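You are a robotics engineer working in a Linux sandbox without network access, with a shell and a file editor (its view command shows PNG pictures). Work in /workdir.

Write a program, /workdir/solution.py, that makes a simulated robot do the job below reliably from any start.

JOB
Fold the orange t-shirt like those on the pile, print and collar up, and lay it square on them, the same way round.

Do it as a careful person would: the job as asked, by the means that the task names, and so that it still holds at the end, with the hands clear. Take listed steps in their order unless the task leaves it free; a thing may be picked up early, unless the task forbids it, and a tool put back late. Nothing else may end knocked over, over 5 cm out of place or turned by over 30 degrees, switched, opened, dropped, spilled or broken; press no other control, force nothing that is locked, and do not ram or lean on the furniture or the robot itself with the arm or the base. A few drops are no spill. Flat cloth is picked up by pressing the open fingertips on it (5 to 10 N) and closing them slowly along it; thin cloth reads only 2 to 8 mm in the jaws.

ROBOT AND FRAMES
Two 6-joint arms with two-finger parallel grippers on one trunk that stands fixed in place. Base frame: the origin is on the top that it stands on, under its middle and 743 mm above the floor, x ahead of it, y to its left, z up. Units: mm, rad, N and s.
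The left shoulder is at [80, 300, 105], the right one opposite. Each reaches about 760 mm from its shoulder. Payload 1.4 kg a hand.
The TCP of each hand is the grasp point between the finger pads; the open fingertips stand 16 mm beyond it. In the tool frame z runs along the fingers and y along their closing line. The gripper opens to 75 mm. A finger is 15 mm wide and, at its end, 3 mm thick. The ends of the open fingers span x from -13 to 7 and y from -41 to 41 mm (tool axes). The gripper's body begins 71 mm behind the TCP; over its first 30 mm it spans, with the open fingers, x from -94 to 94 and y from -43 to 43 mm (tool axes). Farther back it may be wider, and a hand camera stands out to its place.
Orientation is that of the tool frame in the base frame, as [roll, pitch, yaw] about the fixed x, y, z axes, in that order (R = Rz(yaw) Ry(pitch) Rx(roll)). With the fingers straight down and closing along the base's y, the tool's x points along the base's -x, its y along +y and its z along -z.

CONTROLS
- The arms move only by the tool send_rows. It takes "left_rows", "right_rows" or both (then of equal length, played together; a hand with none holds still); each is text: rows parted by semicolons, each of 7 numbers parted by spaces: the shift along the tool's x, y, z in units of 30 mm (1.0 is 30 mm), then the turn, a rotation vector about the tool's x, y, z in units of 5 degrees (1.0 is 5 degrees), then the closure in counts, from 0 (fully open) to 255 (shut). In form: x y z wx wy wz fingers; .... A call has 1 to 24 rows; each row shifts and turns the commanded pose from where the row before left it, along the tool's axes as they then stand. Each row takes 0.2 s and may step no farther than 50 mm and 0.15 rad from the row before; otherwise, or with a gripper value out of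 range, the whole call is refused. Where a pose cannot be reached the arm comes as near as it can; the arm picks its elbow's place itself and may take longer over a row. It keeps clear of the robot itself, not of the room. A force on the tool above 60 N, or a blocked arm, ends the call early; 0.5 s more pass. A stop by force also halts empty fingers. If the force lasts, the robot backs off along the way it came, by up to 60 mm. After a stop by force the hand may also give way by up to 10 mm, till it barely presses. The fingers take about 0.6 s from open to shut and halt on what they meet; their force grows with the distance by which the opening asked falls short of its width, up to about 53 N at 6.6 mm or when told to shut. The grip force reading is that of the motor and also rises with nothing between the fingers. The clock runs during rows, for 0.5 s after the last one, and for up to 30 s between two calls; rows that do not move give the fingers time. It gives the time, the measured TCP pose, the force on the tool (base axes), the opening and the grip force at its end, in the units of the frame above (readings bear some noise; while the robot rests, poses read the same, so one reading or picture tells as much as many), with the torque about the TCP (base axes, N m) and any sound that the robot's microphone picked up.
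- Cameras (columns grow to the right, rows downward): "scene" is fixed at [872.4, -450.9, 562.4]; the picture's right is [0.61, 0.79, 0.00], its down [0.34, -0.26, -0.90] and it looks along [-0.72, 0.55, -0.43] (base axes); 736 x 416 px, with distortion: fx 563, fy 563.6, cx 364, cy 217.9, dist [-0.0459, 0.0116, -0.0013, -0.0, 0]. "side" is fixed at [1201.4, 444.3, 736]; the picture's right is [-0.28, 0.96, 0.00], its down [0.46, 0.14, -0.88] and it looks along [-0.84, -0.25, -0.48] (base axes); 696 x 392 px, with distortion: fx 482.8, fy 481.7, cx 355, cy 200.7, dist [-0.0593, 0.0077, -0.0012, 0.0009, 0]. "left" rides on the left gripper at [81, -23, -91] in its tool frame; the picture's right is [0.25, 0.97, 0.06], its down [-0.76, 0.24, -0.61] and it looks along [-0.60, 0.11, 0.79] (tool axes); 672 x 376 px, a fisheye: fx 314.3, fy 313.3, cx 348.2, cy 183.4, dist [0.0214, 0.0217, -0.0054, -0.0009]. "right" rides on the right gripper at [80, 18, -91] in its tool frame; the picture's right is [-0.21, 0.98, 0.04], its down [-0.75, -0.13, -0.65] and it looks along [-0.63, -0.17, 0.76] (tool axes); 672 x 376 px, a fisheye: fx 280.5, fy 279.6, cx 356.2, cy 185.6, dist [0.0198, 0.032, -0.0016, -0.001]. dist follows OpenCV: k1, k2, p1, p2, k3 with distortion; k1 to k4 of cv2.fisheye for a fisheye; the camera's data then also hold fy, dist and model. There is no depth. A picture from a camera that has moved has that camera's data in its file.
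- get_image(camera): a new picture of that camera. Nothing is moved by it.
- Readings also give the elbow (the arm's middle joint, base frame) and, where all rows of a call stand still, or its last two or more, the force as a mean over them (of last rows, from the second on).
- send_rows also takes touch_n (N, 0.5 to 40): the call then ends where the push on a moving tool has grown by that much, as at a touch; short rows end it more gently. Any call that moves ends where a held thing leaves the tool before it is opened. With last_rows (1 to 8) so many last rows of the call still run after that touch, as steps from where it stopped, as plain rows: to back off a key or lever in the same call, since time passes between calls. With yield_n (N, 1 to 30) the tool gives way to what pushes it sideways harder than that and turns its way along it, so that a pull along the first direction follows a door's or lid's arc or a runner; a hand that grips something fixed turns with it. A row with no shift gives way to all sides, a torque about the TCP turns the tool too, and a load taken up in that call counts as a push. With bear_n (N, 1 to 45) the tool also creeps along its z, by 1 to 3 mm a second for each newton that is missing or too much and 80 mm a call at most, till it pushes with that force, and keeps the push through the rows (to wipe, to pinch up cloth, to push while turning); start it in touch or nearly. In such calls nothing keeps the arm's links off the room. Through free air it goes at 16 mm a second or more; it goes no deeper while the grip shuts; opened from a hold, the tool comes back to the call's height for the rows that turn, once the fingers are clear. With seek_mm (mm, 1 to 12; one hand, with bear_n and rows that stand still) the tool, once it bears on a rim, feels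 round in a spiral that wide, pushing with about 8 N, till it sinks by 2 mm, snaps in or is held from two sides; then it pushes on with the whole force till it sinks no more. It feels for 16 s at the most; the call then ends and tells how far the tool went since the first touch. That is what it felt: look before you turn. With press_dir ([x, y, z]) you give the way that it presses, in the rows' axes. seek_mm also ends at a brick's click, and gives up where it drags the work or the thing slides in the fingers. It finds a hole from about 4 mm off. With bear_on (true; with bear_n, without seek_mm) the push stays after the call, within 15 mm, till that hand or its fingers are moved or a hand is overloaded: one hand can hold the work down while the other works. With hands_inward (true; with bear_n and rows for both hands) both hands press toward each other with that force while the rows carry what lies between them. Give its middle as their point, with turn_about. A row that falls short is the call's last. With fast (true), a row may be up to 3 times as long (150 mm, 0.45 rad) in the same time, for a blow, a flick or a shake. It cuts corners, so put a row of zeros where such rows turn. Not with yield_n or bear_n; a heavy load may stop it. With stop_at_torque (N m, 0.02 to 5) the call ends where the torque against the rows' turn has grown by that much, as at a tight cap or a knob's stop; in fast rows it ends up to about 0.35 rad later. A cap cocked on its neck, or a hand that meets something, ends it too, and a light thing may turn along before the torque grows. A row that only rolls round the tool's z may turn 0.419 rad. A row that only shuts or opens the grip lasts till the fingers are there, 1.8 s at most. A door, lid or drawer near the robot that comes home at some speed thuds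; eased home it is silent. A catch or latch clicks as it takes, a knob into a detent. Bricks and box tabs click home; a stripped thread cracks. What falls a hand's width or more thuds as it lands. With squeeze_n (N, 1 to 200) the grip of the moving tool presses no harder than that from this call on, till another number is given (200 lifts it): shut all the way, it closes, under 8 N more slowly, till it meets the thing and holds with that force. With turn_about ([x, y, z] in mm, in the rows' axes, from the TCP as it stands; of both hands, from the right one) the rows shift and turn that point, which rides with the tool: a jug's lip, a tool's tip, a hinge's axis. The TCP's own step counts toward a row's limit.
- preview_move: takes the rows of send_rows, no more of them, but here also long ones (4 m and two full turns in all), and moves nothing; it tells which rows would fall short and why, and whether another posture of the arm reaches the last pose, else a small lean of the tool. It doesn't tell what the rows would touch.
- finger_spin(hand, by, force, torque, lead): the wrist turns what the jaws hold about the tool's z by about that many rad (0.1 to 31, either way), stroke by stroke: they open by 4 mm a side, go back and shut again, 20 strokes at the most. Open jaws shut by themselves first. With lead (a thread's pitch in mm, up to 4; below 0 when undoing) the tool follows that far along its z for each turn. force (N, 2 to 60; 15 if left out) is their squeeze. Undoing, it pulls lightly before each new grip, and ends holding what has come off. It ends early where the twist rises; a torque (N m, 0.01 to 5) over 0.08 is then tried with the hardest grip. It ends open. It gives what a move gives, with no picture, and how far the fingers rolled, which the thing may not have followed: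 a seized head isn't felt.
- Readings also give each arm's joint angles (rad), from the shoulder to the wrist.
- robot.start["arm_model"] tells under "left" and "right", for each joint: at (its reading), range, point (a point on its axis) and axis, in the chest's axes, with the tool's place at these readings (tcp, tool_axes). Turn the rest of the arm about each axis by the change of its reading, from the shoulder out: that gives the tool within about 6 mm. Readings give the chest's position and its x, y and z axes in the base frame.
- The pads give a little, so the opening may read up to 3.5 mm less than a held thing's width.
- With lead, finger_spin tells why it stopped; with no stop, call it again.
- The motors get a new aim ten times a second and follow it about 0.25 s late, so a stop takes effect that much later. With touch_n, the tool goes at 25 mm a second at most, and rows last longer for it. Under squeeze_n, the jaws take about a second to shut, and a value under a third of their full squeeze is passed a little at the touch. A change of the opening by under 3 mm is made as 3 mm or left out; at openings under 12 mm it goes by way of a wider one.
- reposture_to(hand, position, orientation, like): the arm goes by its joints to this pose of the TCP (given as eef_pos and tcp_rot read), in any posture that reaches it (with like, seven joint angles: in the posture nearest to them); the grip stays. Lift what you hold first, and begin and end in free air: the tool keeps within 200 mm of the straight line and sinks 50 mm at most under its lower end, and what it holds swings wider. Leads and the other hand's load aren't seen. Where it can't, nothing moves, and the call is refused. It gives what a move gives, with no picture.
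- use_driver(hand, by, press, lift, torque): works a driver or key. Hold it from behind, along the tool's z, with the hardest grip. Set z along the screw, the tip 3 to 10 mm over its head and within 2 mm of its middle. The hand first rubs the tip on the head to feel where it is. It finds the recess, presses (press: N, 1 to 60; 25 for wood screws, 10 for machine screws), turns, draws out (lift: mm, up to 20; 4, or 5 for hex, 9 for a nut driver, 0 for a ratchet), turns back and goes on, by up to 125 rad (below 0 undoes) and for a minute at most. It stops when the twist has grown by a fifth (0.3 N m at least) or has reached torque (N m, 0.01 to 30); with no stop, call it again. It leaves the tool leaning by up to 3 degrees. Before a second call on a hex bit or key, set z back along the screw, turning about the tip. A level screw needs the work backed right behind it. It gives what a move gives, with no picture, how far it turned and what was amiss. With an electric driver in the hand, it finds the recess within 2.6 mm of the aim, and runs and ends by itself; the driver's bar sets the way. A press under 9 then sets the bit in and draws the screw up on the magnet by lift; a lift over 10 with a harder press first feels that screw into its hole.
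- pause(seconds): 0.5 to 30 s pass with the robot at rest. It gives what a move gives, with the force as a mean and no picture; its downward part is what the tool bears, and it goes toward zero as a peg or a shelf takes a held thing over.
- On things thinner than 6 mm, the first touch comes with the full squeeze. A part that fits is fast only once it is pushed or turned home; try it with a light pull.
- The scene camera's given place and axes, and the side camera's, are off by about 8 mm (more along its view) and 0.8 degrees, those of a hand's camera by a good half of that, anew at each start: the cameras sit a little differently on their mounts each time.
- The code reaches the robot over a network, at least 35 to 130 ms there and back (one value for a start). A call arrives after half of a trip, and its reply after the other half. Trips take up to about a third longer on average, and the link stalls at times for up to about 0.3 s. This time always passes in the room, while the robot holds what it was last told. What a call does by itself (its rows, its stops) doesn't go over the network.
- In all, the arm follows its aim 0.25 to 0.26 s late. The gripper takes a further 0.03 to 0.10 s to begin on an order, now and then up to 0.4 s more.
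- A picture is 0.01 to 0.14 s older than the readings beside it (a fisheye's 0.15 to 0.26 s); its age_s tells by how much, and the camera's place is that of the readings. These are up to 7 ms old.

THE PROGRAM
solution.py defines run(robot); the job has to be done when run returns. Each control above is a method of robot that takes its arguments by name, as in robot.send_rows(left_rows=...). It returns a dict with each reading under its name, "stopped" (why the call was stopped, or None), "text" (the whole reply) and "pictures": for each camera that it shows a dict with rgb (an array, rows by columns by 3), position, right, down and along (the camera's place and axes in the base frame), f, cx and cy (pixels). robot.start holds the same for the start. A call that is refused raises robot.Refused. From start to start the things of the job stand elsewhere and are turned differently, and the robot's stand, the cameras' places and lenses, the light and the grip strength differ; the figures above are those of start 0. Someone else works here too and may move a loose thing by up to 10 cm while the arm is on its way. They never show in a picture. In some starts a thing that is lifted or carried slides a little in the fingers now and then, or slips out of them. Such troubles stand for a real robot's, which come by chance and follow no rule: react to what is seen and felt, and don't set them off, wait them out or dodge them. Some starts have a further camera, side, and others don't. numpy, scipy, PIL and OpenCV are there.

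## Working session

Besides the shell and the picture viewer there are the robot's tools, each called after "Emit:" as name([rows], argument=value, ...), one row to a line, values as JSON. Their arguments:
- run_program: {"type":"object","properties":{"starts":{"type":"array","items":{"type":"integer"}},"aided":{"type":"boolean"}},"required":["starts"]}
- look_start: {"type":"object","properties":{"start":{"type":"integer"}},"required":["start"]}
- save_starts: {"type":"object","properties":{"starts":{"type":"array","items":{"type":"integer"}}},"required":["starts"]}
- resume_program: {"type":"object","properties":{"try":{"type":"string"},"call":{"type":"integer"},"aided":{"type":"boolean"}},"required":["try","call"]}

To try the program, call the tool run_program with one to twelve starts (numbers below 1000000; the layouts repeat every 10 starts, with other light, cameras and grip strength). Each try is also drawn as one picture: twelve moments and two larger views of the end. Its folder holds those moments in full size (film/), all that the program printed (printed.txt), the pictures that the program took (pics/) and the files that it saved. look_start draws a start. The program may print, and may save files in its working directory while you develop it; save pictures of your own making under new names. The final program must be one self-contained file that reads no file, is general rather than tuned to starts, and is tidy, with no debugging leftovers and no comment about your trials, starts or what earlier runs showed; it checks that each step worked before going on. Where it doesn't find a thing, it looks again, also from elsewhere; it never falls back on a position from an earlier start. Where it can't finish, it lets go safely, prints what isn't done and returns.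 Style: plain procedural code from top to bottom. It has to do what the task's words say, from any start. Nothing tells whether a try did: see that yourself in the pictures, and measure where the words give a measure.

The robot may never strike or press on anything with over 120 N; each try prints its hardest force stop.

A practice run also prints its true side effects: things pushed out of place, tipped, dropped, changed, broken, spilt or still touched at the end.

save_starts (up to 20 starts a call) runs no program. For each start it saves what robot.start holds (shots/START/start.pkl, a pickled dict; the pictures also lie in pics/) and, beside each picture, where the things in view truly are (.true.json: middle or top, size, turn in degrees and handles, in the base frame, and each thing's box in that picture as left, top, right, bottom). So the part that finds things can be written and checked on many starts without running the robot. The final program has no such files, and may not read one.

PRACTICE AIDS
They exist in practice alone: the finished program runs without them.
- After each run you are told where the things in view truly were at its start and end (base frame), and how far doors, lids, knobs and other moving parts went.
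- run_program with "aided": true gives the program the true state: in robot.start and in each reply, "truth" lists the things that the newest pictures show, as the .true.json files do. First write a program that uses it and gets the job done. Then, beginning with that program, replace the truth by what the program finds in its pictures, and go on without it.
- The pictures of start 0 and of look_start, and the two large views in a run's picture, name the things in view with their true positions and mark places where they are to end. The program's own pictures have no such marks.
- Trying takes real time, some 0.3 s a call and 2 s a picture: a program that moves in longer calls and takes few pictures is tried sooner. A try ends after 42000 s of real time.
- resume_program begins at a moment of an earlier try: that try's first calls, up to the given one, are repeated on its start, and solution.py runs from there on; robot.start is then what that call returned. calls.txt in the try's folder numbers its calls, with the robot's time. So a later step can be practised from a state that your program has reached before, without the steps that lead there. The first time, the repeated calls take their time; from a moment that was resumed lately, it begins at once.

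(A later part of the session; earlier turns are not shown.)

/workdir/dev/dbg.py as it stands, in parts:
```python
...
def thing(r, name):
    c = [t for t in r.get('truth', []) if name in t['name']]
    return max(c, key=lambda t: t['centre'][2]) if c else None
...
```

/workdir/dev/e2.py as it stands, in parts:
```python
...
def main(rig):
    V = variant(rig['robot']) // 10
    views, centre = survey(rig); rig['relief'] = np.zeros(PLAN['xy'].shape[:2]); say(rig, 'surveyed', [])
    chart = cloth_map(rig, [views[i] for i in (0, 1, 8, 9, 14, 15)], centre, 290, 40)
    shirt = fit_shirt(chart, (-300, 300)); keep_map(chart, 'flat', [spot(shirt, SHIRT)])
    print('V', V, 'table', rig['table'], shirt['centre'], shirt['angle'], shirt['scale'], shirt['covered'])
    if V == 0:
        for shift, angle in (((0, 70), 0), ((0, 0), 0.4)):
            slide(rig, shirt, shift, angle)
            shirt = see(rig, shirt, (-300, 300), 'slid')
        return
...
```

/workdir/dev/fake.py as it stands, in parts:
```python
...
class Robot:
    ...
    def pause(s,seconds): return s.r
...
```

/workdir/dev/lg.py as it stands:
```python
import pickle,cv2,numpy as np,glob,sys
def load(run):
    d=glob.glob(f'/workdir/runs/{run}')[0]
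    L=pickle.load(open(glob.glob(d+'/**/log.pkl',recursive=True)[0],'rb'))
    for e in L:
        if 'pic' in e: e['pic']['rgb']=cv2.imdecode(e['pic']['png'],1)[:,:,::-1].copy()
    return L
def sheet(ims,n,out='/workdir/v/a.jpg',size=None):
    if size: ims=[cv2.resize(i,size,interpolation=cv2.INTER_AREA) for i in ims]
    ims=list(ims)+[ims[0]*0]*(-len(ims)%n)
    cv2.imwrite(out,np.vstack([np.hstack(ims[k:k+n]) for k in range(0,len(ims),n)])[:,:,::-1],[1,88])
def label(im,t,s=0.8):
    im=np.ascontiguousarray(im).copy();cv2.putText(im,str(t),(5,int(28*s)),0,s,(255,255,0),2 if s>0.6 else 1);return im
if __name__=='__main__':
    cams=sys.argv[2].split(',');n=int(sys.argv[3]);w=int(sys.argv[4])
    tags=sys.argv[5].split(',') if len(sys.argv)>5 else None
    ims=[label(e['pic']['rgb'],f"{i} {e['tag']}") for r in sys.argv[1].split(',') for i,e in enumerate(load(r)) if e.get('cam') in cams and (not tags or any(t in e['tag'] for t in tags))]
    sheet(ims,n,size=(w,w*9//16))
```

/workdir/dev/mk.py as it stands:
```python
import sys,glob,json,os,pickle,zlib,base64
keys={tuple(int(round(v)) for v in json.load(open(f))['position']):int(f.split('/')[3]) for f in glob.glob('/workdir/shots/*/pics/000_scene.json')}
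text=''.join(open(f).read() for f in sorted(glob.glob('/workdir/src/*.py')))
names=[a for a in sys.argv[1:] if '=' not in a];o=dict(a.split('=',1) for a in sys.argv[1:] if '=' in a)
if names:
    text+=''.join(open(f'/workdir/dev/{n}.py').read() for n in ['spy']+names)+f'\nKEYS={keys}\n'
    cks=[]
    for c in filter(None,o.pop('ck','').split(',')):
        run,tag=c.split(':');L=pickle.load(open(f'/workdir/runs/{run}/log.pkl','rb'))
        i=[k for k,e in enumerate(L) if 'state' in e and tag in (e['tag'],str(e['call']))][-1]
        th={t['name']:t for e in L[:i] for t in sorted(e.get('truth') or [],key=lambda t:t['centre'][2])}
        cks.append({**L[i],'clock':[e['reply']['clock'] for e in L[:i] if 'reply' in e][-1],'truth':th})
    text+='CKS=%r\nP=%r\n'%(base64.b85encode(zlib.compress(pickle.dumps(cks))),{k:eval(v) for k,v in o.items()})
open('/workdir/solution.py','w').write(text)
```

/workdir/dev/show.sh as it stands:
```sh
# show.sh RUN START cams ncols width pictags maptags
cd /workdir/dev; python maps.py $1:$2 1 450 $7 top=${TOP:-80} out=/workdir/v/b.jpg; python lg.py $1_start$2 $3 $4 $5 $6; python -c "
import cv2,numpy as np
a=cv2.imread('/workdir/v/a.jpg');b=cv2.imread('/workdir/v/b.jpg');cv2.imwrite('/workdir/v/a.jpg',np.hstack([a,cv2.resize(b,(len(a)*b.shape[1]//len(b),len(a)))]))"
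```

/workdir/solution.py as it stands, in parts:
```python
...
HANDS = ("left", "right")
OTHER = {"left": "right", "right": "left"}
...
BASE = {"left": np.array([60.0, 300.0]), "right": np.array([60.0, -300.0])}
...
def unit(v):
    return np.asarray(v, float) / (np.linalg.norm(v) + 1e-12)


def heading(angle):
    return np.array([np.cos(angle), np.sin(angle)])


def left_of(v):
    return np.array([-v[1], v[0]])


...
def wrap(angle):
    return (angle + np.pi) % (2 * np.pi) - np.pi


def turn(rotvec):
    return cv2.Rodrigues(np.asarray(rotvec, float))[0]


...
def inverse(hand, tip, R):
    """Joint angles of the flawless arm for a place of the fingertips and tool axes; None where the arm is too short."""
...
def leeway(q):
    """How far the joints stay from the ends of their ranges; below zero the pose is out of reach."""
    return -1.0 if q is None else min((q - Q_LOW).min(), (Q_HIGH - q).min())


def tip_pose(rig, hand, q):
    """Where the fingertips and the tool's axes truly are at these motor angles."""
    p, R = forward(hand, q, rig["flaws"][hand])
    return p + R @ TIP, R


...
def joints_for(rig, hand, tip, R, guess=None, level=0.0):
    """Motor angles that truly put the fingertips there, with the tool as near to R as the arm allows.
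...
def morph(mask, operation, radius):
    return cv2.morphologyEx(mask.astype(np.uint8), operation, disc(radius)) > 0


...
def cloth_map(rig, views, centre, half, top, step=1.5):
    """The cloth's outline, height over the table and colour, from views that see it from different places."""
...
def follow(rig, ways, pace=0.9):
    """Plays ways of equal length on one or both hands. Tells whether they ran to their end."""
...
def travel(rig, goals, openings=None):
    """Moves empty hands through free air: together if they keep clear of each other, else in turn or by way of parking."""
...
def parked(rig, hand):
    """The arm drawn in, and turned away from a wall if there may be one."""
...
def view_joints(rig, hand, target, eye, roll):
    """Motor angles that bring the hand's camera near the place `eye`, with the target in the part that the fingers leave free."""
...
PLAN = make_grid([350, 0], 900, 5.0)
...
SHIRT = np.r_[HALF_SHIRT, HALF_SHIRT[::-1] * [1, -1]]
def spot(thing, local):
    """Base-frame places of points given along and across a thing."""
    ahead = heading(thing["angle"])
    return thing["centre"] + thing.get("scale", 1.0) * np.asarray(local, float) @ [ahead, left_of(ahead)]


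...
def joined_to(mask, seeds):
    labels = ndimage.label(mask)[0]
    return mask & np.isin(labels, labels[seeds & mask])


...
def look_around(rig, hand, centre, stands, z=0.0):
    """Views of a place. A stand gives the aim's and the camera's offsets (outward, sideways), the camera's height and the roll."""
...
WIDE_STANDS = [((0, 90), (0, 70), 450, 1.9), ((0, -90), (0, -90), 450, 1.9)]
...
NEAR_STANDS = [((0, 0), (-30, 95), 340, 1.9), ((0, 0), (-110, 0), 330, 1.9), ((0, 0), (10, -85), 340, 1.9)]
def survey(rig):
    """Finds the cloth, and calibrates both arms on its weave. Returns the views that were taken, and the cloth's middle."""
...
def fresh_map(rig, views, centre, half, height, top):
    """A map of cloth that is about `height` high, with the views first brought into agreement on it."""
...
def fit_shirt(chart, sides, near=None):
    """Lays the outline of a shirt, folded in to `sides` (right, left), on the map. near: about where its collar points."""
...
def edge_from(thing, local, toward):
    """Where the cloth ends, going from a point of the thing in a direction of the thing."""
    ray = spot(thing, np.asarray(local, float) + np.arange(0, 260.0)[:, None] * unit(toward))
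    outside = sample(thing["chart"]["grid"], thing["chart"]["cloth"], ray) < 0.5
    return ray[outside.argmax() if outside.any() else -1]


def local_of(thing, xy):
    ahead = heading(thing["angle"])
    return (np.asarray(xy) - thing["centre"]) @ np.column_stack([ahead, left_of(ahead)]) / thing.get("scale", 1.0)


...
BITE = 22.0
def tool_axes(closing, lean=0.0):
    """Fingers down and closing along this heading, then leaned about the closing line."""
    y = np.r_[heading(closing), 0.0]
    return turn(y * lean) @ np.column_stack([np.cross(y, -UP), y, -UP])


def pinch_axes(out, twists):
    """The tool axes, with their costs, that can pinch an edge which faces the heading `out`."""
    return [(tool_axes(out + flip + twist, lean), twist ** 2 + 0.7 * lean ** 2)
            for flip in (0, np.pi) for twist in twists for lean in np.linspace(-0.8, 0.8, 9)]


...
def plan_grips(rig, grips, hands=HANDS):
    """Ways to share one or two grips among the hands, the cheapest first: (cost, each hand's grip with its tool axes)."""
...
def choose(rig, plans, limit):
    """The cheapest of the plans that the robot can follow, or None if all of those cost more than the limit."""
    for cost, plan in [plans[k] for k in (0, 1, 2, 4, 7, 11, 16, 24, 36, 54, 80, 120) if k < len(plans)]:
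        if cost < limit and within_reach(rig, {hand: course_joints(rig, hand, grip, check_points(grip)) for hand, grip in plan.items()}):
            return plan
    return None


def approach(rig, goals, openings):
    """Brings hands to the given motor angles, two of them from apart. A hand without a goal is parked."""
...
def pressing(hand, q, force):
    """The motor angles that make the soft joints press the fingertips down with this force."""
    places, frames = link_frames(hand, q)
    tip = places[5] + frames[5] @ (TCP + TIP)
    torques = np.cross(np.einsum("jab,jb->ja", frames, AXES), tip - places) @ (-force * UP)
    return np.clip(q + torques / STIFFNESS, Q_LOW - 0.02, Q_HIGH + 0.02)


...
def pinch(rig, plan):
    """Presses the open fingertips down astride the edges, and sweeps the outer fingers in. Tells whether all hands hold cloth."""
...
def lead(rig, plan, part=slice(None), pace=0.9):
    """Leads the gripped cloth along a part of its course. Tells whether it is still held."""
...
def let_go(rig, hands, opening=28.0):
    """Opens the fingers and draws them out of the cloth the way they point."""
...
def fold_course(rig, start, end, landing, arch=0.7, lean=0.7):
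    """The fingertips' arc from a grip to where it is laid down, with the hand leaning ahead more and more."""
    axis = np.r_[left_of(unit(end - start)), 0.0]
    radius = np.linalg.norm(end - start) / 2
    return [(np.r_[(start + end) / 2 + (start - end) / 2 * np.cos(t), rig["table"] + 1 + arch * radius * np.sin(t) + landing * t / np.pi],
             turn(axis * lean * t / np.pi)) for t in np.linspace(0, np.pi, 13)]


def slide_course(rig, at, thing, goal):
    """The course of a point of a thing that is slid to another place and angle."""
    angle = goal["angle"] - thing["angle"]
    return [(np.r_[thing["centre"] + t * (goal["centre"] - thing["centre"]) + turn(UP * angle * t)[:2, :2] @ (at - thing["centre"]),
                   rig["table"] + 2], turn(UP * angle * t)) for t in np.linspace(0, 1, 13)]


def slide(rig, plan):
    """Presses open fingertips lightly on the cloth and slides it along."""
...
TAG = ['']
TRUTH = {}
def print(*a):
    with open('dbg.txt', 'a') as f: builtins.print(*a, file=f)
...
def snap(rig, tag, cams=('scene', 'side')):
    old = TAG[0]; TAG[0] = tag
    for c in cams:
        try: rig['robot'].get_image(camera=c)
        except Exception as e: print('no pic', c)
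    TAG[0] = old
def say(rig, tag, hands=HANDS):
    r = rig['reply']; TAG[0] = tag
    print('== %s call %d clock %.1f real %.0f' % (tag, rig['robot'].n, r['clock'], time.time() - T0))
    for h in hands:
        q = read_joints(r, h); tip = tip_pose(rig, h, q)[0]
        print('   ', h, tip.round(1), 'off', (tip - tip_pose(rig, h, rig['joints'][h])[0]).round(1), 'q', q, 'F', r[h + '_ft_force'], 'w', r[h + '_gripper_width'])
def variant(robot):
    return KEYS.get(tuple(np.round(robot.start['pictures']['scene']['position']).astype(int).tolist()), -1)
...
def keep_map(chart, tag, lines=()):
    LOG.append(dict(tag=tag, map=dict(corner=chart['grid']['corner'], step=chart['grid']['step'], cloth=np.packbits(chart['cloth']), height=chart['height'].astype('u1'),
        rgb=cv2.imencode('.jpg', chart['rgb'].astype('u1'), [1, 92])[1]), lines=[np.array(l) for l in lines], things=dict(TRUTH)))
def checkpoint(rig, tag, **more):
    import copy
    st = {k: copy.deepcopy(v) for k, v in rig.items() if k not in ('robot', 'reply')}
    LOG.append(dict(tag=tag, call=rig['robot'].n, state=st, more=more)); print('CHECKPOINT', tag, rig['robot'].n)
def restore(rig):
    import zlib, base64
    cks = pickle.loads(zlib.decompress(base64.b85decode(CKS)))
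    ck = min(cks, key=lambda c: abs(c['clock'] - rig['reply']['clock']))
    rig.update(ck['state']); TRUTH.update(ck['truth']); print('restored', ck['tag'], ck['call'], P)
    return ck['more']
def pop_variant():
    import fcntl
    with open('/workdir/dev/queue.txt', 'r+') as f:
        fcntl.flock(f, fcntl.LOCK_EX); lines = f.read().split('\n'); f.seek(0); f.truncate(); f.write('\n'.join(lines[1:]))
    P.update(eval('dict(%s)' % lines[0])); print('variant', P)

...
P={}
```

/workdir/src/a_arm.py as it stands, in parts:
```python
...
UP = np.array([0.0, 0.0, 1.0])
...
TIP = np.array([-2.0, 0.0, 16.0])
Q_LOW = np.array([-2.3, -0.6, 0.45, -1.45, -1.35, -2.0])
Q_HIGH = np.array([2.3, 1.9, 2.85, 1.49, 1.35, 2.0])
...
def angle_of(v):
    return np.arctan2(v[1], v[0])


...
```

View /workdir/v/a.jpg

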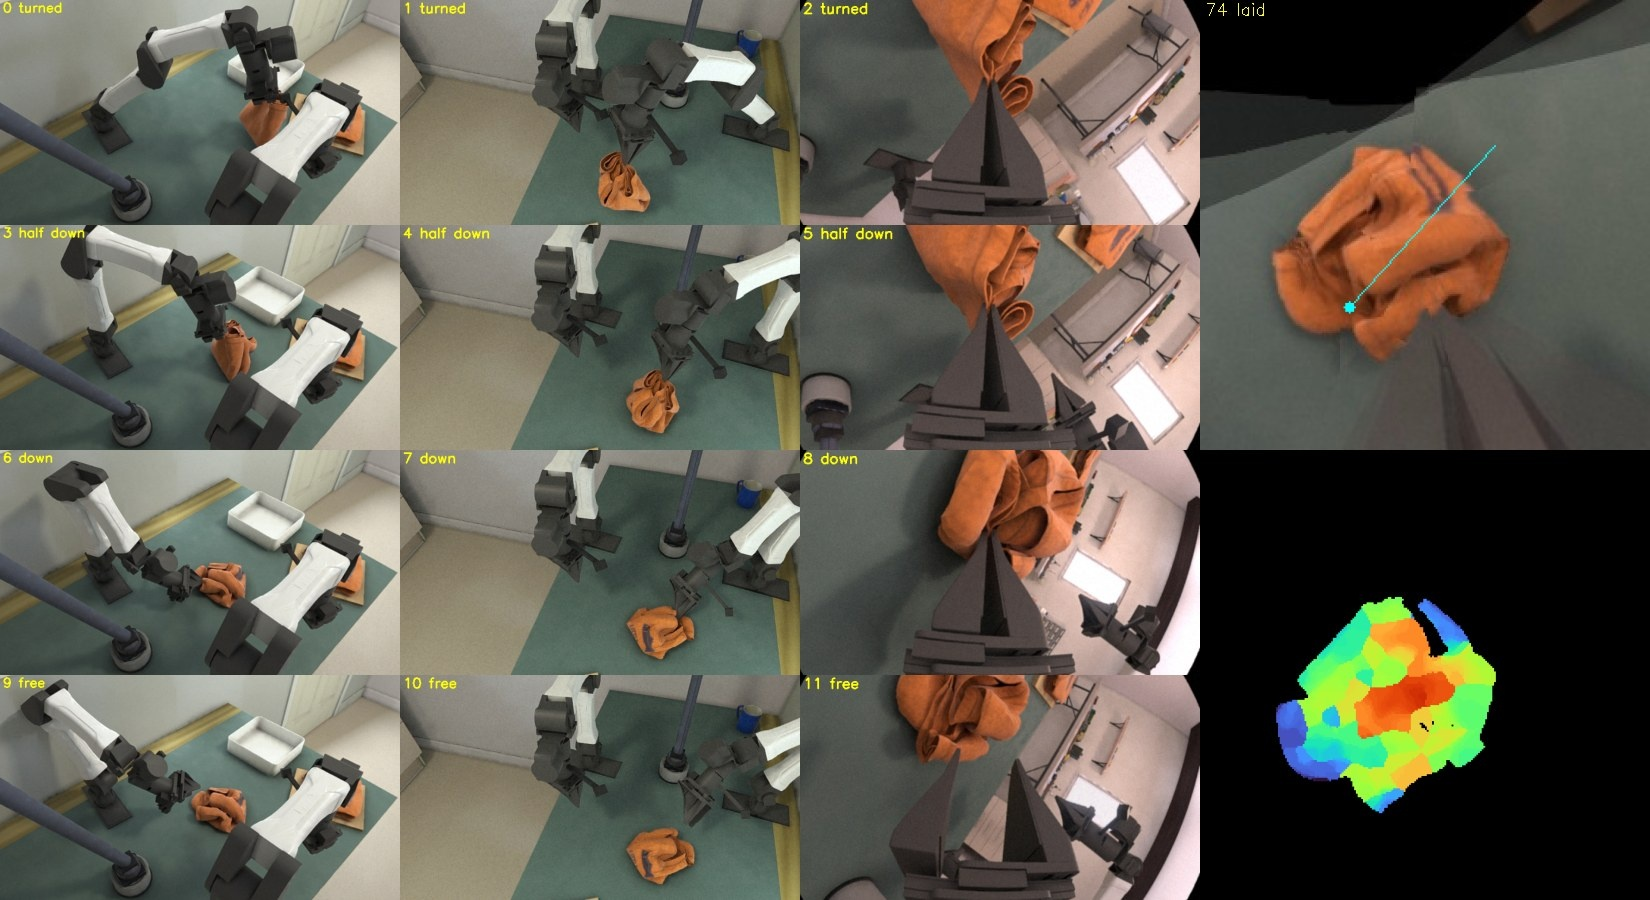

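```bash
cd /workdir && cat > dev/x.py <<'EOF'

def chart_of(rig, centre, half, height, top, hands=HANDS):
    views = [v for h in hands for v in look_around(rig, h, centre, WIDE_STANDS if half > 200 else NEAR_STANDS[::2] if len(hands) == 2 else NEAR_STANDS, height)]
    return fresh_map(rig, views, centre, half, height, top)

def see_packet(rig, near, tag, hands=HANDS):
    TAG[0] = tag + ' look'
    chart = chart_of(rig, near['centre'], 190, 35, 80, hands)
    xy = chart['grid']['xy'][joined_to(morph(chart['cloth'], cv2.MORPH_OPEN, 15), np.linalg.norm(chart['grid']['xy'] - near['centre'], axis=2) < 50)]
    c, size, a = cv2.minAreaRect(xy); box = cv2.boxPoints((c, size, a)); a = np.radians(a); a = near['angle'] + wrap(4 * (a - near['angle'])) / 4
    keep_map(chart, tag, [box]); print(tag, c, size, np.degrees(a))
    return {'centre': np.array(c), 'angle': a, 'chart': chart}

def shove(rig, thing, goal, points, opening=60):
    grips = [{'opening': opening, 'axes': pinch_axes(0, np.linspace(-1.5, 1.5, 7)), 'strict': 2, 'course': slide_course(rig, spot(thing, p), thing, goal)} for p in points]
    plans = plan_grips(rig, grips); plan = choose(rig, plans, 100); print('slide', plans[0][0], list(plan))
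    return slide(rig, plan)

def pin(rig, hand, at, closing, force=4, opening=70):
    R = min((tool_axes(closing + f) for f in (0, np.pi)), key=lambda R: -R[:2, 0] @ unit(BASE[hand] - BASE[OTHER[hand]]) - 3 * min(0, leeway(inverse(hand, np.r_[at, 30], R))))
    J = lambda z: joints_for(rig, hand, np.r_[at, rig['table'] + z], R, level=300)
    return J

def scoop(rig, hand, edge, a, tilt, depth, force, pinat=None, wide=75, grip=0):
    out = heading(a)
    R = max((turn(np.r_[left_of(out), 0] * tilt) @ tool_axes(a + f) for f in (0, np.pi)), key=lambda R: R[:2, 0] @ (BASE[hand] - BASE[OTHER[hand]]))
    outward = R[:, 1] * np.sign(R[:2, 1] @ out)
    J = lambda s, w, z: joints_for(rig, hand, np.r_[edge - s * out, rig['table'] + 3 * np.sin(tilt) + z] - outward * w / 2, R, level=300)
    print('q', J(-20, wide, 0), J(depth, wide, 0), tip_pose(rig, hand, J(-20, wide, 0))[1][:, 2], R[:, 2])
    goals, openings = {hand: J(-25, wide, 70)}, {hand: wide}
    if pinat is not None:
        o = OTHER[hand]; K = pin(rig, o, pinat, a + np.pi / 2); goals[o] = K(100); openings[o] = 70
    approach(rig, goals, openings)
    if pinat is not None: follow(rig, {o: [(K(z), 70) for z in (60, 30, P.get('pinz', 12))]})
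    follow(rig, {hand: [(J(-25, wide, z), wide) for z in (40, 18, 6)] + [(pressing(hand, J(-25, wide, 0), k * force), wide) for k in (.5, 1)]})
    say(rig, 'down'); snap(rig, 'down', [hand])
    for s0, s1 in ((-25, 25), (25, depth)):
        follow(rig, {hand: [(pressing(hand, J(s, wide, 0), force), wide) for s in np.linspace(s0, s1, 7)[1:]]})
        say(rig, 'in', [hand]); snap(rig, 'in', [hand])
    snap(rig, 'in', ['side'])
    if pinat is not None: follow(rig, {o: [(K(z), 70) for z in (30, 60, 130)]})
    follow(rig, {hand: [(J(depth, w, z), w) for w, z in ((60, 4), (45, 9), (30, 14), (max(15, grip), 18), (grip, 20), (grip, 20.1), (grip, 20.2))]})
    say(rig, 'shut', [hand]); snap(rig, 'shut', [hand])
    return J
EOF
cat > dev/e7.py <<'EOF'

def main(rig):
    restore(rig); rig['relief'] = np.zeros(PLAN['xy'].shape[:2]); pop_variant()
    packet = {'centre': np.array([312.7, 14.8]), 'angle': 1.70}
    goal = {'centre': np.array([440., 55]), 'angle': np.radians(135)}
    shove(rig, packet, goal, [(0, 0)], 75)
    packet = see_packet(rig, goal, 'slid', ['right']); rig['reply'] = rig['robot'].pause(seconds=0.5)
    edge = edge_from(packet, (0, 0), (0, 1)); checkpoint(rig, 'slid', packet={k: v for k, v in packet.items() if k != 'chart'}, edge=edge)
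    J = scoop(rig, 'right', edge, packet['angle'] + np.pi / 2, 1.27, 72, 1.5, spot(packet, (0, -45)))
    for z in (60, 110):
        follow(rig, {'right': [(J(72, 0, z), 0)]}); say(rig, 'up', ['right']); snap(rig, 'up', ['right', 'left', 'side'])
    follow(rig, {'right': [(J(72 - s, 0, z), 0) for s, z in ((0, 80), (10, 50), (25, 18))]}); say(rig, 'put', ['right']); snap(rig, 'put', ['right', 'side'])
    follow(rig, {'right': [(J(47 - s, w, z), w) for s, w, z in ((0, 25, 12), (0, 50, 6), (0, 70, 4), (30, 70, 4), (60, 70, 4), (85, 70, 4), (85, 70, 80))]})
    see_packet(rig, packet, 'laid', ['right'])
EOF
echo "a=1" > dev/queue.txt
python dev/mk.py x e7 ck=008_start74:packet && python -m py_compile solution.py
```

```text
(no output)
```

Emit:
resume_program(try="008_start74", call=135, aided=true)

```text
start 74: the program ran to its end; ended at 204 s after 50 calls; force stops 0; side effects: none; picture: runs/015_start74/film.png
truly, at the start (base frame, mm): orange club t-shirt middle [327.0, -59.0, -1.0], its own corners (two of the hem, then the upper outer ends) [[504.0, -242.0, -1.0], [205.0, -282.0, -1.0], [86.0, 11.0, 0.0], [542.0, 72.0, 0.0]], the middle of its top edge [304.0, 120.0, -1.0], 100% lying open; shirt basket middle [671.0, 164.0, 30.0], turned 9.0 degrees; folded club t-shirt middle [671.0, -139.0, 38.0]; folded club t-shirt middle [666.0, -138.0, 19.0]; shirt board middle [667.0, -137.0, 3.0], turned 31.0 degrees
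truly, at the end (base frame, mm): orange club t-shirt middle [439.0, 45.0, 16.0], its own corners (two of the hem, then the upper outer ends) [[392.0, 123.0, 7.0], [383.0, 117.0, 3.0], [458.0, 72.0, 14.0], [434.0, 71.0, 36.0]], the middle of its top edge [372.0, 94.0, 2.0], 22% lying open; shirt basket middle [671.0, 164.0, 30.0], turned 9.0 degrees; folded club t-shirt middle [671.0, -139.0, 38.0]; folded club t-shirt middle [666.0, -138.0, 19.0]; shirt board middle [667.0, -137.0, 3.0], turned 31.0 degrees
```

```bash
cd /workdir && cat runs/015_start74/dbg.txt; sh dev/show.sh 015 74 scene,side,left,right 3 400 down,in,shut,up,put slid,laid
```

```text
restored packet 138 {}
variant {'a': 1}
slide 1.0025352230889577e-13 ['right']
slid (427.168701171875, 55.56903839111328) (155.69601440429688, 190.41021728515625) 119.85901451110841
CHECKPOINT slid 16
q [ 1.14  0.38  2.56 -1.04  0.59 -1.42] [ 1.    0.56  2.22 -0.91  0.45 -1.47] [ 0.83  0.48 -0.3 ] [ 0.83  0.48 -0.3 ]
== down call 20 clock 181.1 real 89
    left [465.6  76.9  13.1] off [-0.6 -1.1  2. ] q [-0.58  0.69  1.26  1.12  0.03  1.99] F [0.5, 0.4, 1.1] w 70.0
    right [347.8   9.   34.9] off [1.  1.3 7.2] q [ 1.15  0.37  2.59 -1.03  0.6  -1.41] F [-2.7, -1.9, 2.6] w 74.8
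== in call 22 clock 183.0 real 110
    right [388.4  35.9  35. ] off [-1.3  3.6  9.1] q [ 1.07  0.47  2.41 -0.98  0.53 -1.44] F [-1.5, -2.0, 1.5] w 75.0
== in call 24 clock 185.0 real 130
    right [413.   52.   32.8] off [-17.2  -3.6   8.5] q [ 1.04  0.53  2.28 -0.88  0.5  -1.46] F [-19.1, -12.8, 12.0] w 73.2
== shut call 28 clock 188.8 real 164
    right [425.3  54.2  22.5] off [1.6 0.6 0.4] q [ 1.01  0.6   2.26 -0.98  0.47 -1.47] F [0.9, -0.1, 0.3] w 9.0
== up call 30 clock 189.8 real 178
    right [423.8  52.6  56.1] off [ 0.1 -1.  -5.8] q [ 1.01  0.47  2.26 -0.84  0.47 -1.47] F [0.3, -0.1, -1.9] w 9.0
== up call 34 clock 191.3 real 195
    right [423.8  52.8 100.8] off [  0.1  -0.8 -11.1] q [ 1.01  0.33  2.21 -0.64  0.47 -1.47] F [-0.5, 0.1, -1.8] w 9.0
== put call 38 clock 193.0 real 216
    right [406.   42.2  23.2] off [3.9 1.1 3.3] q [ 1.04  0.56  2.35 -1.03  0.5  -1.46] F [0.8, 0.5, -0.5] w 9.0
laid (432.1644287109375, 56.92939758300781) (145.17652893066406, 184.8829345703125) 124.18611907958986
```

View /workdir/v/a.jpg

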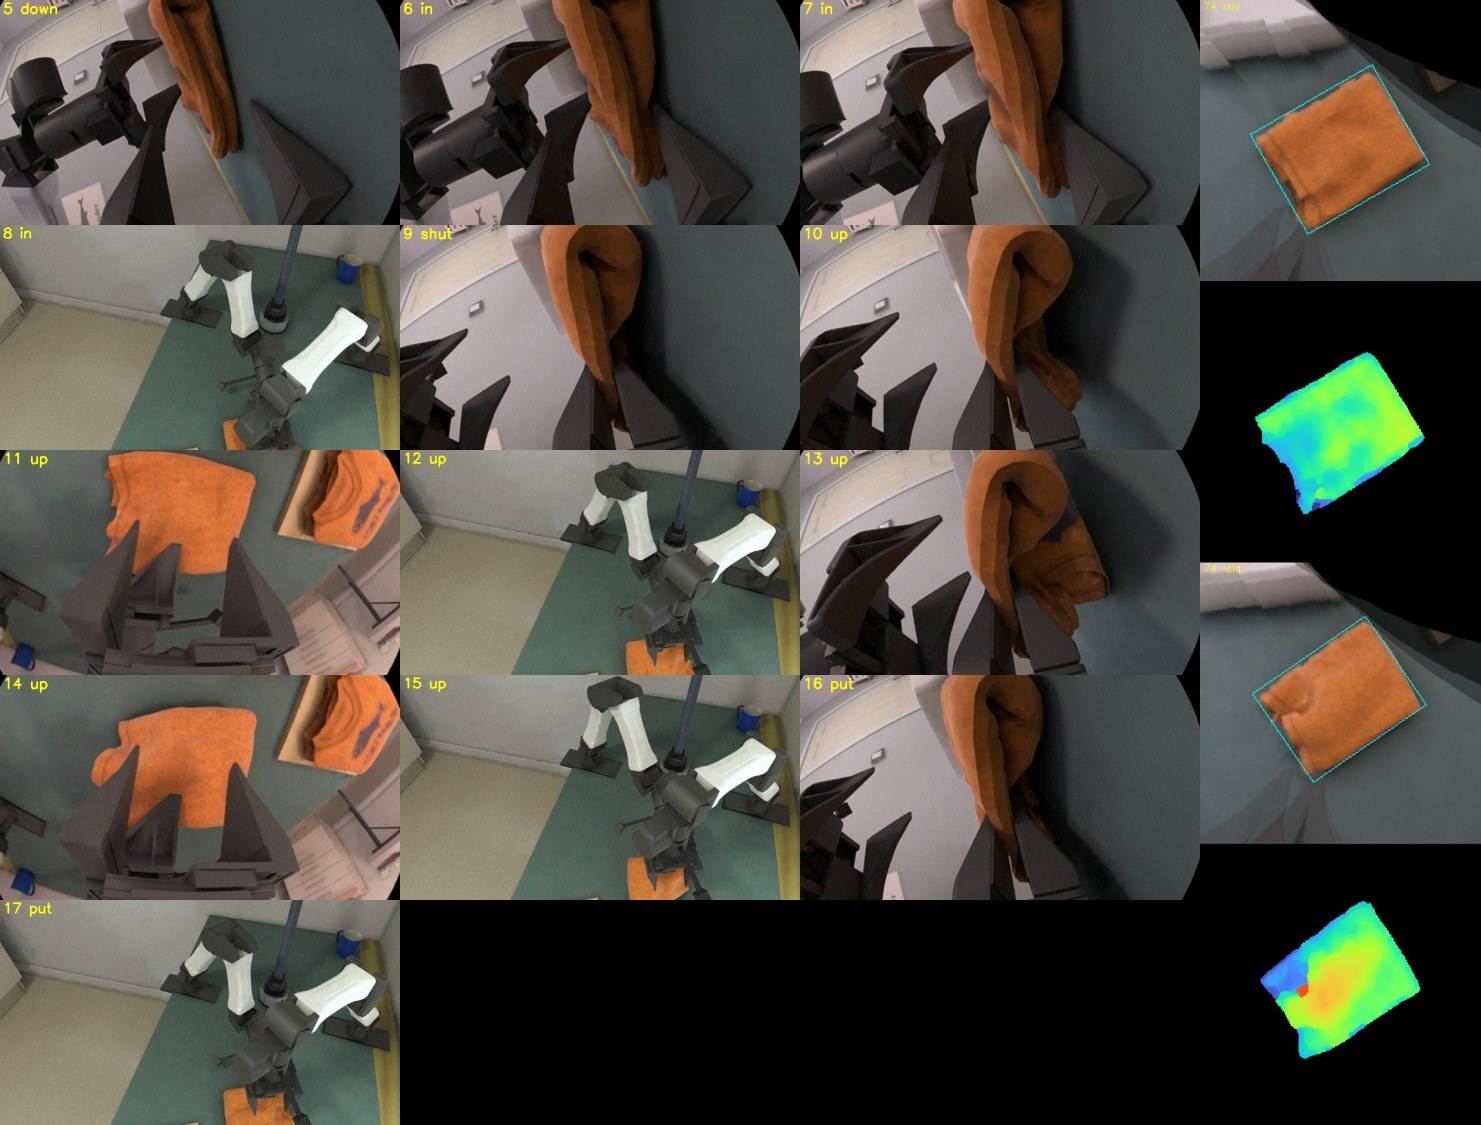

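```bash
cd /workdir && cat >> dev/x.py <<'EOF'

def flip_and_put(rig, hand, edge, a, tilt, depth, dip, pace, flip=True):
    out = heading(a); side = np.r_[left_of(out), 0]; tip, R = tip_pose(rig, hand, rig['joints'][hand]); cams = [hand, OTHER[hand], 'scene']
    def way(stops):
        q, w = rig['joints'][hand], []
        for s, z, pitch, roll, opening in stops:
            q = joints_for(rig, hand, np.r_[edge - s * out, rig['table'] + z], turn(-side * pitch) @ R @ turn([0, 0, roll]), q); w.append((q, opening))
        return {hand: w}
    full = -np.pi * np.sign(rig['joints'][hand][5]) * flip; H = 135
    follow(rig, way([(depth, 60, 0, 0, 0), (depth + 10, H, dip / 2, 0, 0)])); say(rig, 'up', [hand]); snap(rig, 'up', cams)
    if flip: follow(rig, way([(depth + 10, H, dip * (0.5 + 0.5 * min(1, 2 * np.sin(np.pi * t))), full * t, 0) for t in np.linspace(0, 1, 9)[1:]]), pace); say(rig, 'rolled', [hand]); snap(rig, 'rolled', cams)
    follow(rig, way([(depth + 10, 90, dip / 4, full, 0), (depth, 55, 0, full, 0), (depth - 25, 18, 0, full, 0)])); say(rig, 'put', [hand]); snap(rig, 'put', cams)
    follow(rig, way([(depth - 25 - s, z + w / 2, 0, full, w) for s, w, z in ((0, 25, 12), (0, 50, 6), (0, 70, 4), (30, 70, 4), (60, 70, 4), (85, 70, 4), (85, 70, 80))]))
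EOF
cat > dev/e7.py <<'EOF'

def main(rig):
    restore(rig); rig['relief'] = np.zeros(PLAN['xy'].shape[:2]); pop_variant()
    packet = {'centre': np.array([312.7, 14.8]), 'angle': 1.70}
    goal = {'centre': np.array([440., 65]), 'angle': np.radians(205)}
    shove(rig, packet, goal, [(0, 0)], 75); goal['angle'] -= 0.3
    packet = see_packet(rig, goal, 'slid', ['right']); rig['reply'] = rig['robot'].pause(seconds=0.5)
    edge = edge_from(packet, (0, 0), (1, 0)); checkpoint(rig, 'slid', packet={k: v for k, v in packet.items() if k != 'chart'}, edge=edge)
    J = scoop(rig, 'right', edge, packet['angle'], 1.27, 75, 1.0, spot(packet, (-55, 0)))
    travel(rig, {'left': view_joints(rig, 'left', np.r_[packet['centre'], 90], np.r_[packet['centre'] + [-60, 260], 260], 0)})
    flip_and_put(rig, 'right', edge, packet['angle'], 1.27, 75, 0.0, 2.8)
    see_packet(rig, packet, 'laid', ['right'])
EOF
echo "pinz=18" > dev/queue.txt
python dev/mk.py x e7 ck=008_start74:packet && python -m py_compile solution.py
```

```text
(no output)
```

Emit:
resume_program(try="008_start74", call=135, aided=true)

```text
start 74: the program ran to its end; ended at 212 s after 53 calls; force stops 0; side effects: none; picture: runs/016_start74/film.png
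truly, at the start (base frame, mm): orange club t-shirt middle [327.0, -59.0, -1.0], its own corners (two of the hem, then the upper outer ends) [[504.0, -242.0, -1.0], [205.0, -282.0, -1.0], [86.0, 11.0, 0.0], [542.0, 72.0, 0.0]], the middle of its top edge [304.0, 120.0, -1.0], 100% lying open; shirt basket middle [671.0, 164.0, 30.0], turned 9.0 degrees; folded club t-shirt middle [671.0, -139.0, 38.0]; folded club t-shirt middle [666.0, -138.0, 19.0]; shirt board middle [667.0, -137.0, 3.0], turned 31.0 degrees
truly, at the end (base frame, mm): orange club t-shirt middle [429.0, 52.0, 20.0], its own corners (two of the hem, then the upper outer ends) [[371.0, -16.0, 12.0], [336.0, 27.0, 27.0], [461.0, 56.0, 48.0], [439.0, 43.0, 33.0]], the middle of its top edge [372.0, 93.0, 24.0], 22% lying open; folded club t-shirt middle [671.0, -139.0, 38.0]; folded club t-shirt middle [666.0, -138.0, 19.0]; shirt board middle [667.0, -137.0, 3.0], turned 31.0 degrees; shirt basket middle [671.0, 164.0, 30.0], turned 9.0 degrees
```

```bash
cd /workdir && cat runs/016_start74/dbg.txt; sh dev/show.sh 016 74 scene,side,left,right 3 400 down,in,shut,up,rolled,put slid,laid
```

```text
restored packet 138 {}
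variant {'pinz': 18}
slide 1.2792580139859403e-13 ['left']
slid (433.3750305175781, 44.12500762939453) (190.21099853515625, 154.6353759765625) 198.4349479675293
CHECKPOINT slid 17
q [ 1.24  0.41  2.44 -0.83  0.87 -1.25] [ 1.04  0.58  2.16 -0.81  0.68 -1.37] [ 0.91  0.3  -0.3 ] [ 0.91  0.3  -0.3 ]
== down call 21 clock 182.5 real 119
    left [483.8  58.8  12.5] off [-1.7 -2.6 -4.6] q [-0.61  0.79  1.1   1.17 -0.02  1.99] F [0.9, -0.8, 1.6] w 70.0
    right [334.6  10.5  36.3] off [-0.1  0.2  3.6] q [ 1.26  0.4   2.46 -0.82  0.87 -1.24] F [0.1, 0.3, 0.2] w 75.0
== in call 23 clock 184.5 real 140
    right [379.8  27.7  36.2] off [-1.9  1.8  4.7] q [ 1.15  0.49  2.33 -0.84  0.78 -1.31] F [0.0, 0.1, 1.3] w 75.0
== in call 25 clock 186.4 real 159
    right [410.2  43.5  34.1] off [-18.7   2.1   3.7] q [ 1.09  0.55  2.2  -0.77  0.71 -1.35] F [-14.8, -9.6, 8.6] w 73.5
== shut call 29 clock 190.2 real 190
    right [420.4  41.1  23.3] off [0.4 1.4 1.1] q [ 1.06  0.61  2.19 -0.87  0.7  -1.36] F [0.3, -0.7, 1.8] w 5.0
== up call 32 clock 195.0 real 229
    right [427.5  45.9 124.5] off [-2.1  3.  -9.6] q [ 1.05  0.34  2.06 -0.44  0.69 -1.36] F [0.3, -0.8, -0.4] w 5.0
== rolled call 36 clock 197.7 real 253
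    right [428.6  43.7 130.2] off [-1.   0.9 -3.9] q [ 0.86  0.16  2.28 -0.53  0.51  1.68] F [0.5, 1.6, 0.4] w 2.5
== put call 40 clock 199.7 real 270
    right [399.   34.2  24.8] off [2.6 2.4 7.7] q [ 0.91  0.5   2.52 -1.13  0.56  1.71] F [0.2, -0.5, 0.8] w 2.5
laid (419.02630615234375, 50.163055419921875) (178.009033203125, 181.129638671875) 212.54999923706055
```

View /workdir/v/a.jpg

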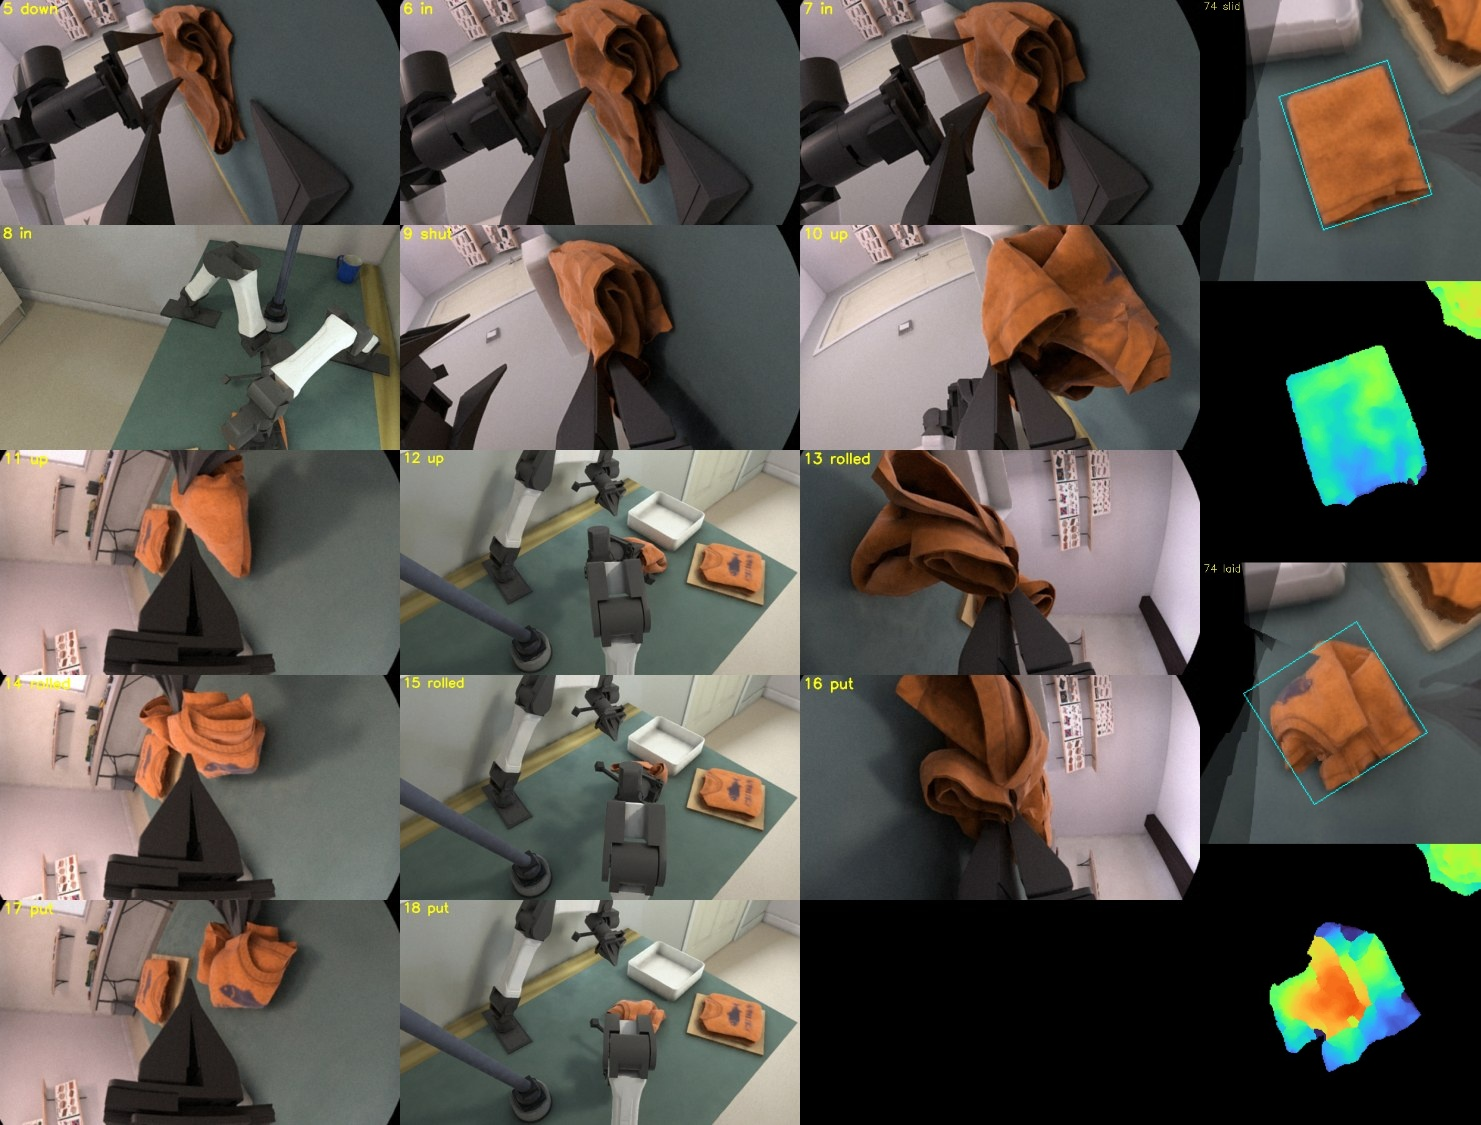

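```bash
cd /workdir && sed -i 's/Q_LOW = np.array(\[-2.3, -0.6,/Q_LOW = np.array([-2.3, -0.25,/' src/a_arm.py && cat >> dev/x.py <<'EOF'

def see(rig, shirt, sides, tag, height=8):
    TAG[0] = tag + ' look'
    chart = chart_of(rig, shirt['centre'], 290, height, 50)
    s = fit_shirt(chart, sides, shirt)
    keep_map(chart, tag, [spot(s, np.c_[SHIRT[:, 0], np.clip(SHIRT[:, 1], *sides)])])
    print('shirt', tag, s['centre'], np.degrees(s['angle']), s['covered'], 'edges', [[int(local_of(s, edge_from(s, (v, 0), (0, d)))[1]) for v in (-180, -100, 0, 80, 160)] for d in (-1, 1)])
    say(rig, tag, []); return s

def edge_grip(rig, shirt, local, toward, twists=(-.6, -.3, 0, .3, .6), bite=BITE, opening=40):
    out = unit(spot(shirt, toward) - shirt['centre'])
    at = edge_from(shirt, local, toward) - bite * out
    return {'at': at, 'out': out, 'opening': opening, 'axes': pinch_axes(angle_of(out), twists), 'strict': 0.3}

def do(rig, grips, tag, pics=True):
    t = time.time(); plans = plan_grips(rig, grips); plan = choose(rig, plans, 100)
    print('plan', tag, plans[0][0], [c for c, p in plans if p is plan], '%.1f s' % (time.time() - t), {h: (g['at'], g['R'][:, 1], g['R'][:, 2]) for h, g in plan.items()})
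    print('pinch', pinch(rig, plan)); say(rig, tag + ' shut', plan)
    if pics:
        print('lead', lead(rig, plan, slice(0, 8))); snap(rig, tag + ' mid', ['scene', 'side', *plan])
    print('lead', lead(rig, plan, slice(8 if pics else 0, None))); say(rig, tag + ' over', plan)
    if pics: snap(rig, tag + ' over', ['scene', 'side', *plan])
    let_go(rig, plan)

def bare(thing): return {k: v for k, v in thing.items() if k != 'chart'}
def mark(rig, tag, **more):
    rig['reply'] = rig['robot'].pause(seconds=0.5); checkpoint(rig, tag, **more)

def carry_lay(rig, hand, packet, pile, depth, a, grip, H=115, over=25, pitch=0.0, roll=0.0, pics=True):
    tip, R = tip_pose(rig, hand, rig['joints'][hand]); yaw = wrap(pile['angle'] - packet['angle'])
    end = spot(pile, local_of(packet, tip[:2])); out = heading(a + yaw); cams = [hand, 'scene', OTHER[hand]]
    def way(stops):
        q, w = rig['joints'][hand], []
        for xy, z, t, k, opening in stops:
            G = turn(UP * yaw * t) @ turn(np.r_[left_of(heading(a)), 0] * pitch * k) @ turn(-np.r_[left_of(heading(packet['angle'])), 0] * roll * k)
            q = joints_for(rig, hand, np.r_[xy, z], G @ R, q); w.append((q, opening))
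        return {hand: w}
    top = pile['top']; far = end - over * out
    follow(rig, way([(tip[:2], 60, 0, .3, grip), (tip[:2], top + H, 0, 1, grip)] + [(tip[:2] + t * (far - tip[:2]), top + H, t, 1, grip) for t in (.25, .5, .75, 1)]))
    say(rig, 'above', [hand]); snap(rig, 'above', cams)
    follow(rig, way([(far, top + 70, 1, .5, grip), (far, top + 45, 1, 0, grip), ((far + end) / 2, top + 25, 1, 0, grip), (end, top + 14, 1, 0, grip)])); say(rig, 'put', [hand]); snap(rig, 'put', cams)
    follow(rig, way([(end + s * out, top + z + w / 2, 1, 0, w) for s, w, z in ((0, 25, 6), (0, 50, 2), (0, 60, 0), (20, 60, 0), (45, 60, 0), (70, 60, 0), (100, 60, 0), (100, 60, 80))]))
EOF
cat > dev/e8.py <<'EOF'

def main(rig):
    V = variant(rig['robot']) // 10
    views, centre = survey(rig); rig['relief'] = np.zeros(PLAN['xy'].shape[:2]); say(rig, 'surveyed', [])
    chart = cloth_map(rig, [views[i] for i in (0, 1, 8, 9, 14, 15)], centre, 290, 40)
    shirt = fit_shirt(chart, (-300, 300))
    goal = {**shirt, 'centre': np.array([345., -25]), 'angle': np.radians(100)}
    shove(rig, shirt, goal, [(110, 0), (-110, 0)]); sides = [-300, 300]
    shirt = see(rig, goal, sides, 'flat')
    for n, d in enumerate((1, -1)):
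        grips = [edge_grip(rig, shirt, (95, 195 * d), (-.53, .85 * d)), edge_grip(rig, shirt, (-178, 100 * d), (0, d))]
        for g, landing in zip(grips, (18 + 10 * n, 18)):
            v, u = local_of(shirt, g['at'])
            g['course'] = fold_course(rig, g['at'], spot(shirt, (v, 2 * 91 * d - u)), landing, .7, 1.0)
        do(rig, grips, 'side%d' % n, False); sides[(d + 1) // 2] = 80 * d
        shirt = see(rig, shirt, sides, 'side%d' % n, 12 + 6 * n)
    goal = {**shirt, 'centre': np.array([340., 20]), 'angle': np.radians(25)}
    shove(rig, shirt, goal, [(110, 0), (-110, 0)]); shirt = see(rig, goal, sides, 'strip', 18)
    mark(rig, 'strip', shirt=bare(shirt))
    F = V % 6
    if F in (0, 1, 2): grips = [edge_grip(rig, shirt, (120, 60 * d), (1, 0), (-.3, 0, .3), bite=(25, 38, 38)[F], opening=(45, 60, 60)[F]) for d in (1, -1)]
    if F == 3: grips = [edge_grip(rig, shirt, (160, 0), (0, d), (-.3, 0, .3), bite=25, opening=50) for d in (1, -1)]
    if F in (4, 5): grips = [edge_grip(rig, shirt, (120, 0), (1, 0), (0,), bite=(25, 55)[F - 4], opening=(45, 72)[F - 4])]
    for g in grips:
        v, u = local_of(shirt, g['at'])
        g['course'] = fold_course(rig, g['at'], spot(shirt, (-v + 5, u)), 35, .55 if F == 2 else .8, .9)
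    do(rig, grips, 'half')
    packet = see_packet(rig, {'centre': spot(shirt, (-100, 0)), 'angle': shirt['angle'] + np.pi}, 'packet', ['right'])
    mark(rig, 'packet', packet=bare(packet))
    goal = {'centre': np.array([440., 55]), 'angle': np.radians(120)}
    shove(rig, packet, goal, [(0, 0)], 75)
    packet = see_packet(rig, goal, 'slid', ['right'])
    vc, depth, pinned, grip, pitch, roll = [(0, 80, 1, 0, 0, 0), (25, 80, 1, 0, 0, 0), (45, 80, 1, 0, 0, 0), (25, 80, 0, 0, 0, 0), (25, 80, 1, 15, 0, 0), (25, 80, 1, 0, .4, 0),
        (25, 80, 1, 0, 0, .4), (10, 80, 1, 20, .4, 0), (25, 50, 1, 0, 0, 0), (10, 80, 1, 0, .3, 0), (10, 90, 0, 0, 0, 0), (25, 80, 1, 0, -.4, 0)][V]
    edge = edge_from(packet, (vc, 0), (0, 1)); mark(rig, 'slid', packet=bare(packet), edge=edge)
    a = packet['angle'] + np.pi / 2; P['pinz'] = 18
    scoop(rig, 'right', edge, a, 1.3, depth, 1.0, spot(packet, (0, -55)) if pinned else None, grip=grip)
    t = TRUTH['folded club t-shirt']; pile = {'centre': np.array(t['centre'][:2]), 'angle': np.radians(121), 'top': t['top_z']}
    travel(rig, {'left': view_joints(rig, 'left', np.r_[pile['centre'], 90], np.r_[480, 200, 300], 0)})
    carry_lay(rig, 'right', packet, pile, depth, a, grip, pitch=pitch, roll=roll)
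    TAG[0] = 'laid look'; keep_map(chart_of(rig, pile['centre'], 190, 80, 130, ['right']), 'laid', [np.array(t['corners'])[:, :2]])
    travel(rig, {h: parked(rig, h) for h in HANDS}); snap(rig, 'end', ['scene'])
EOF
python dev/mk.py x e8 && python -m py_compile solution.py
```

```text
(no output)
```

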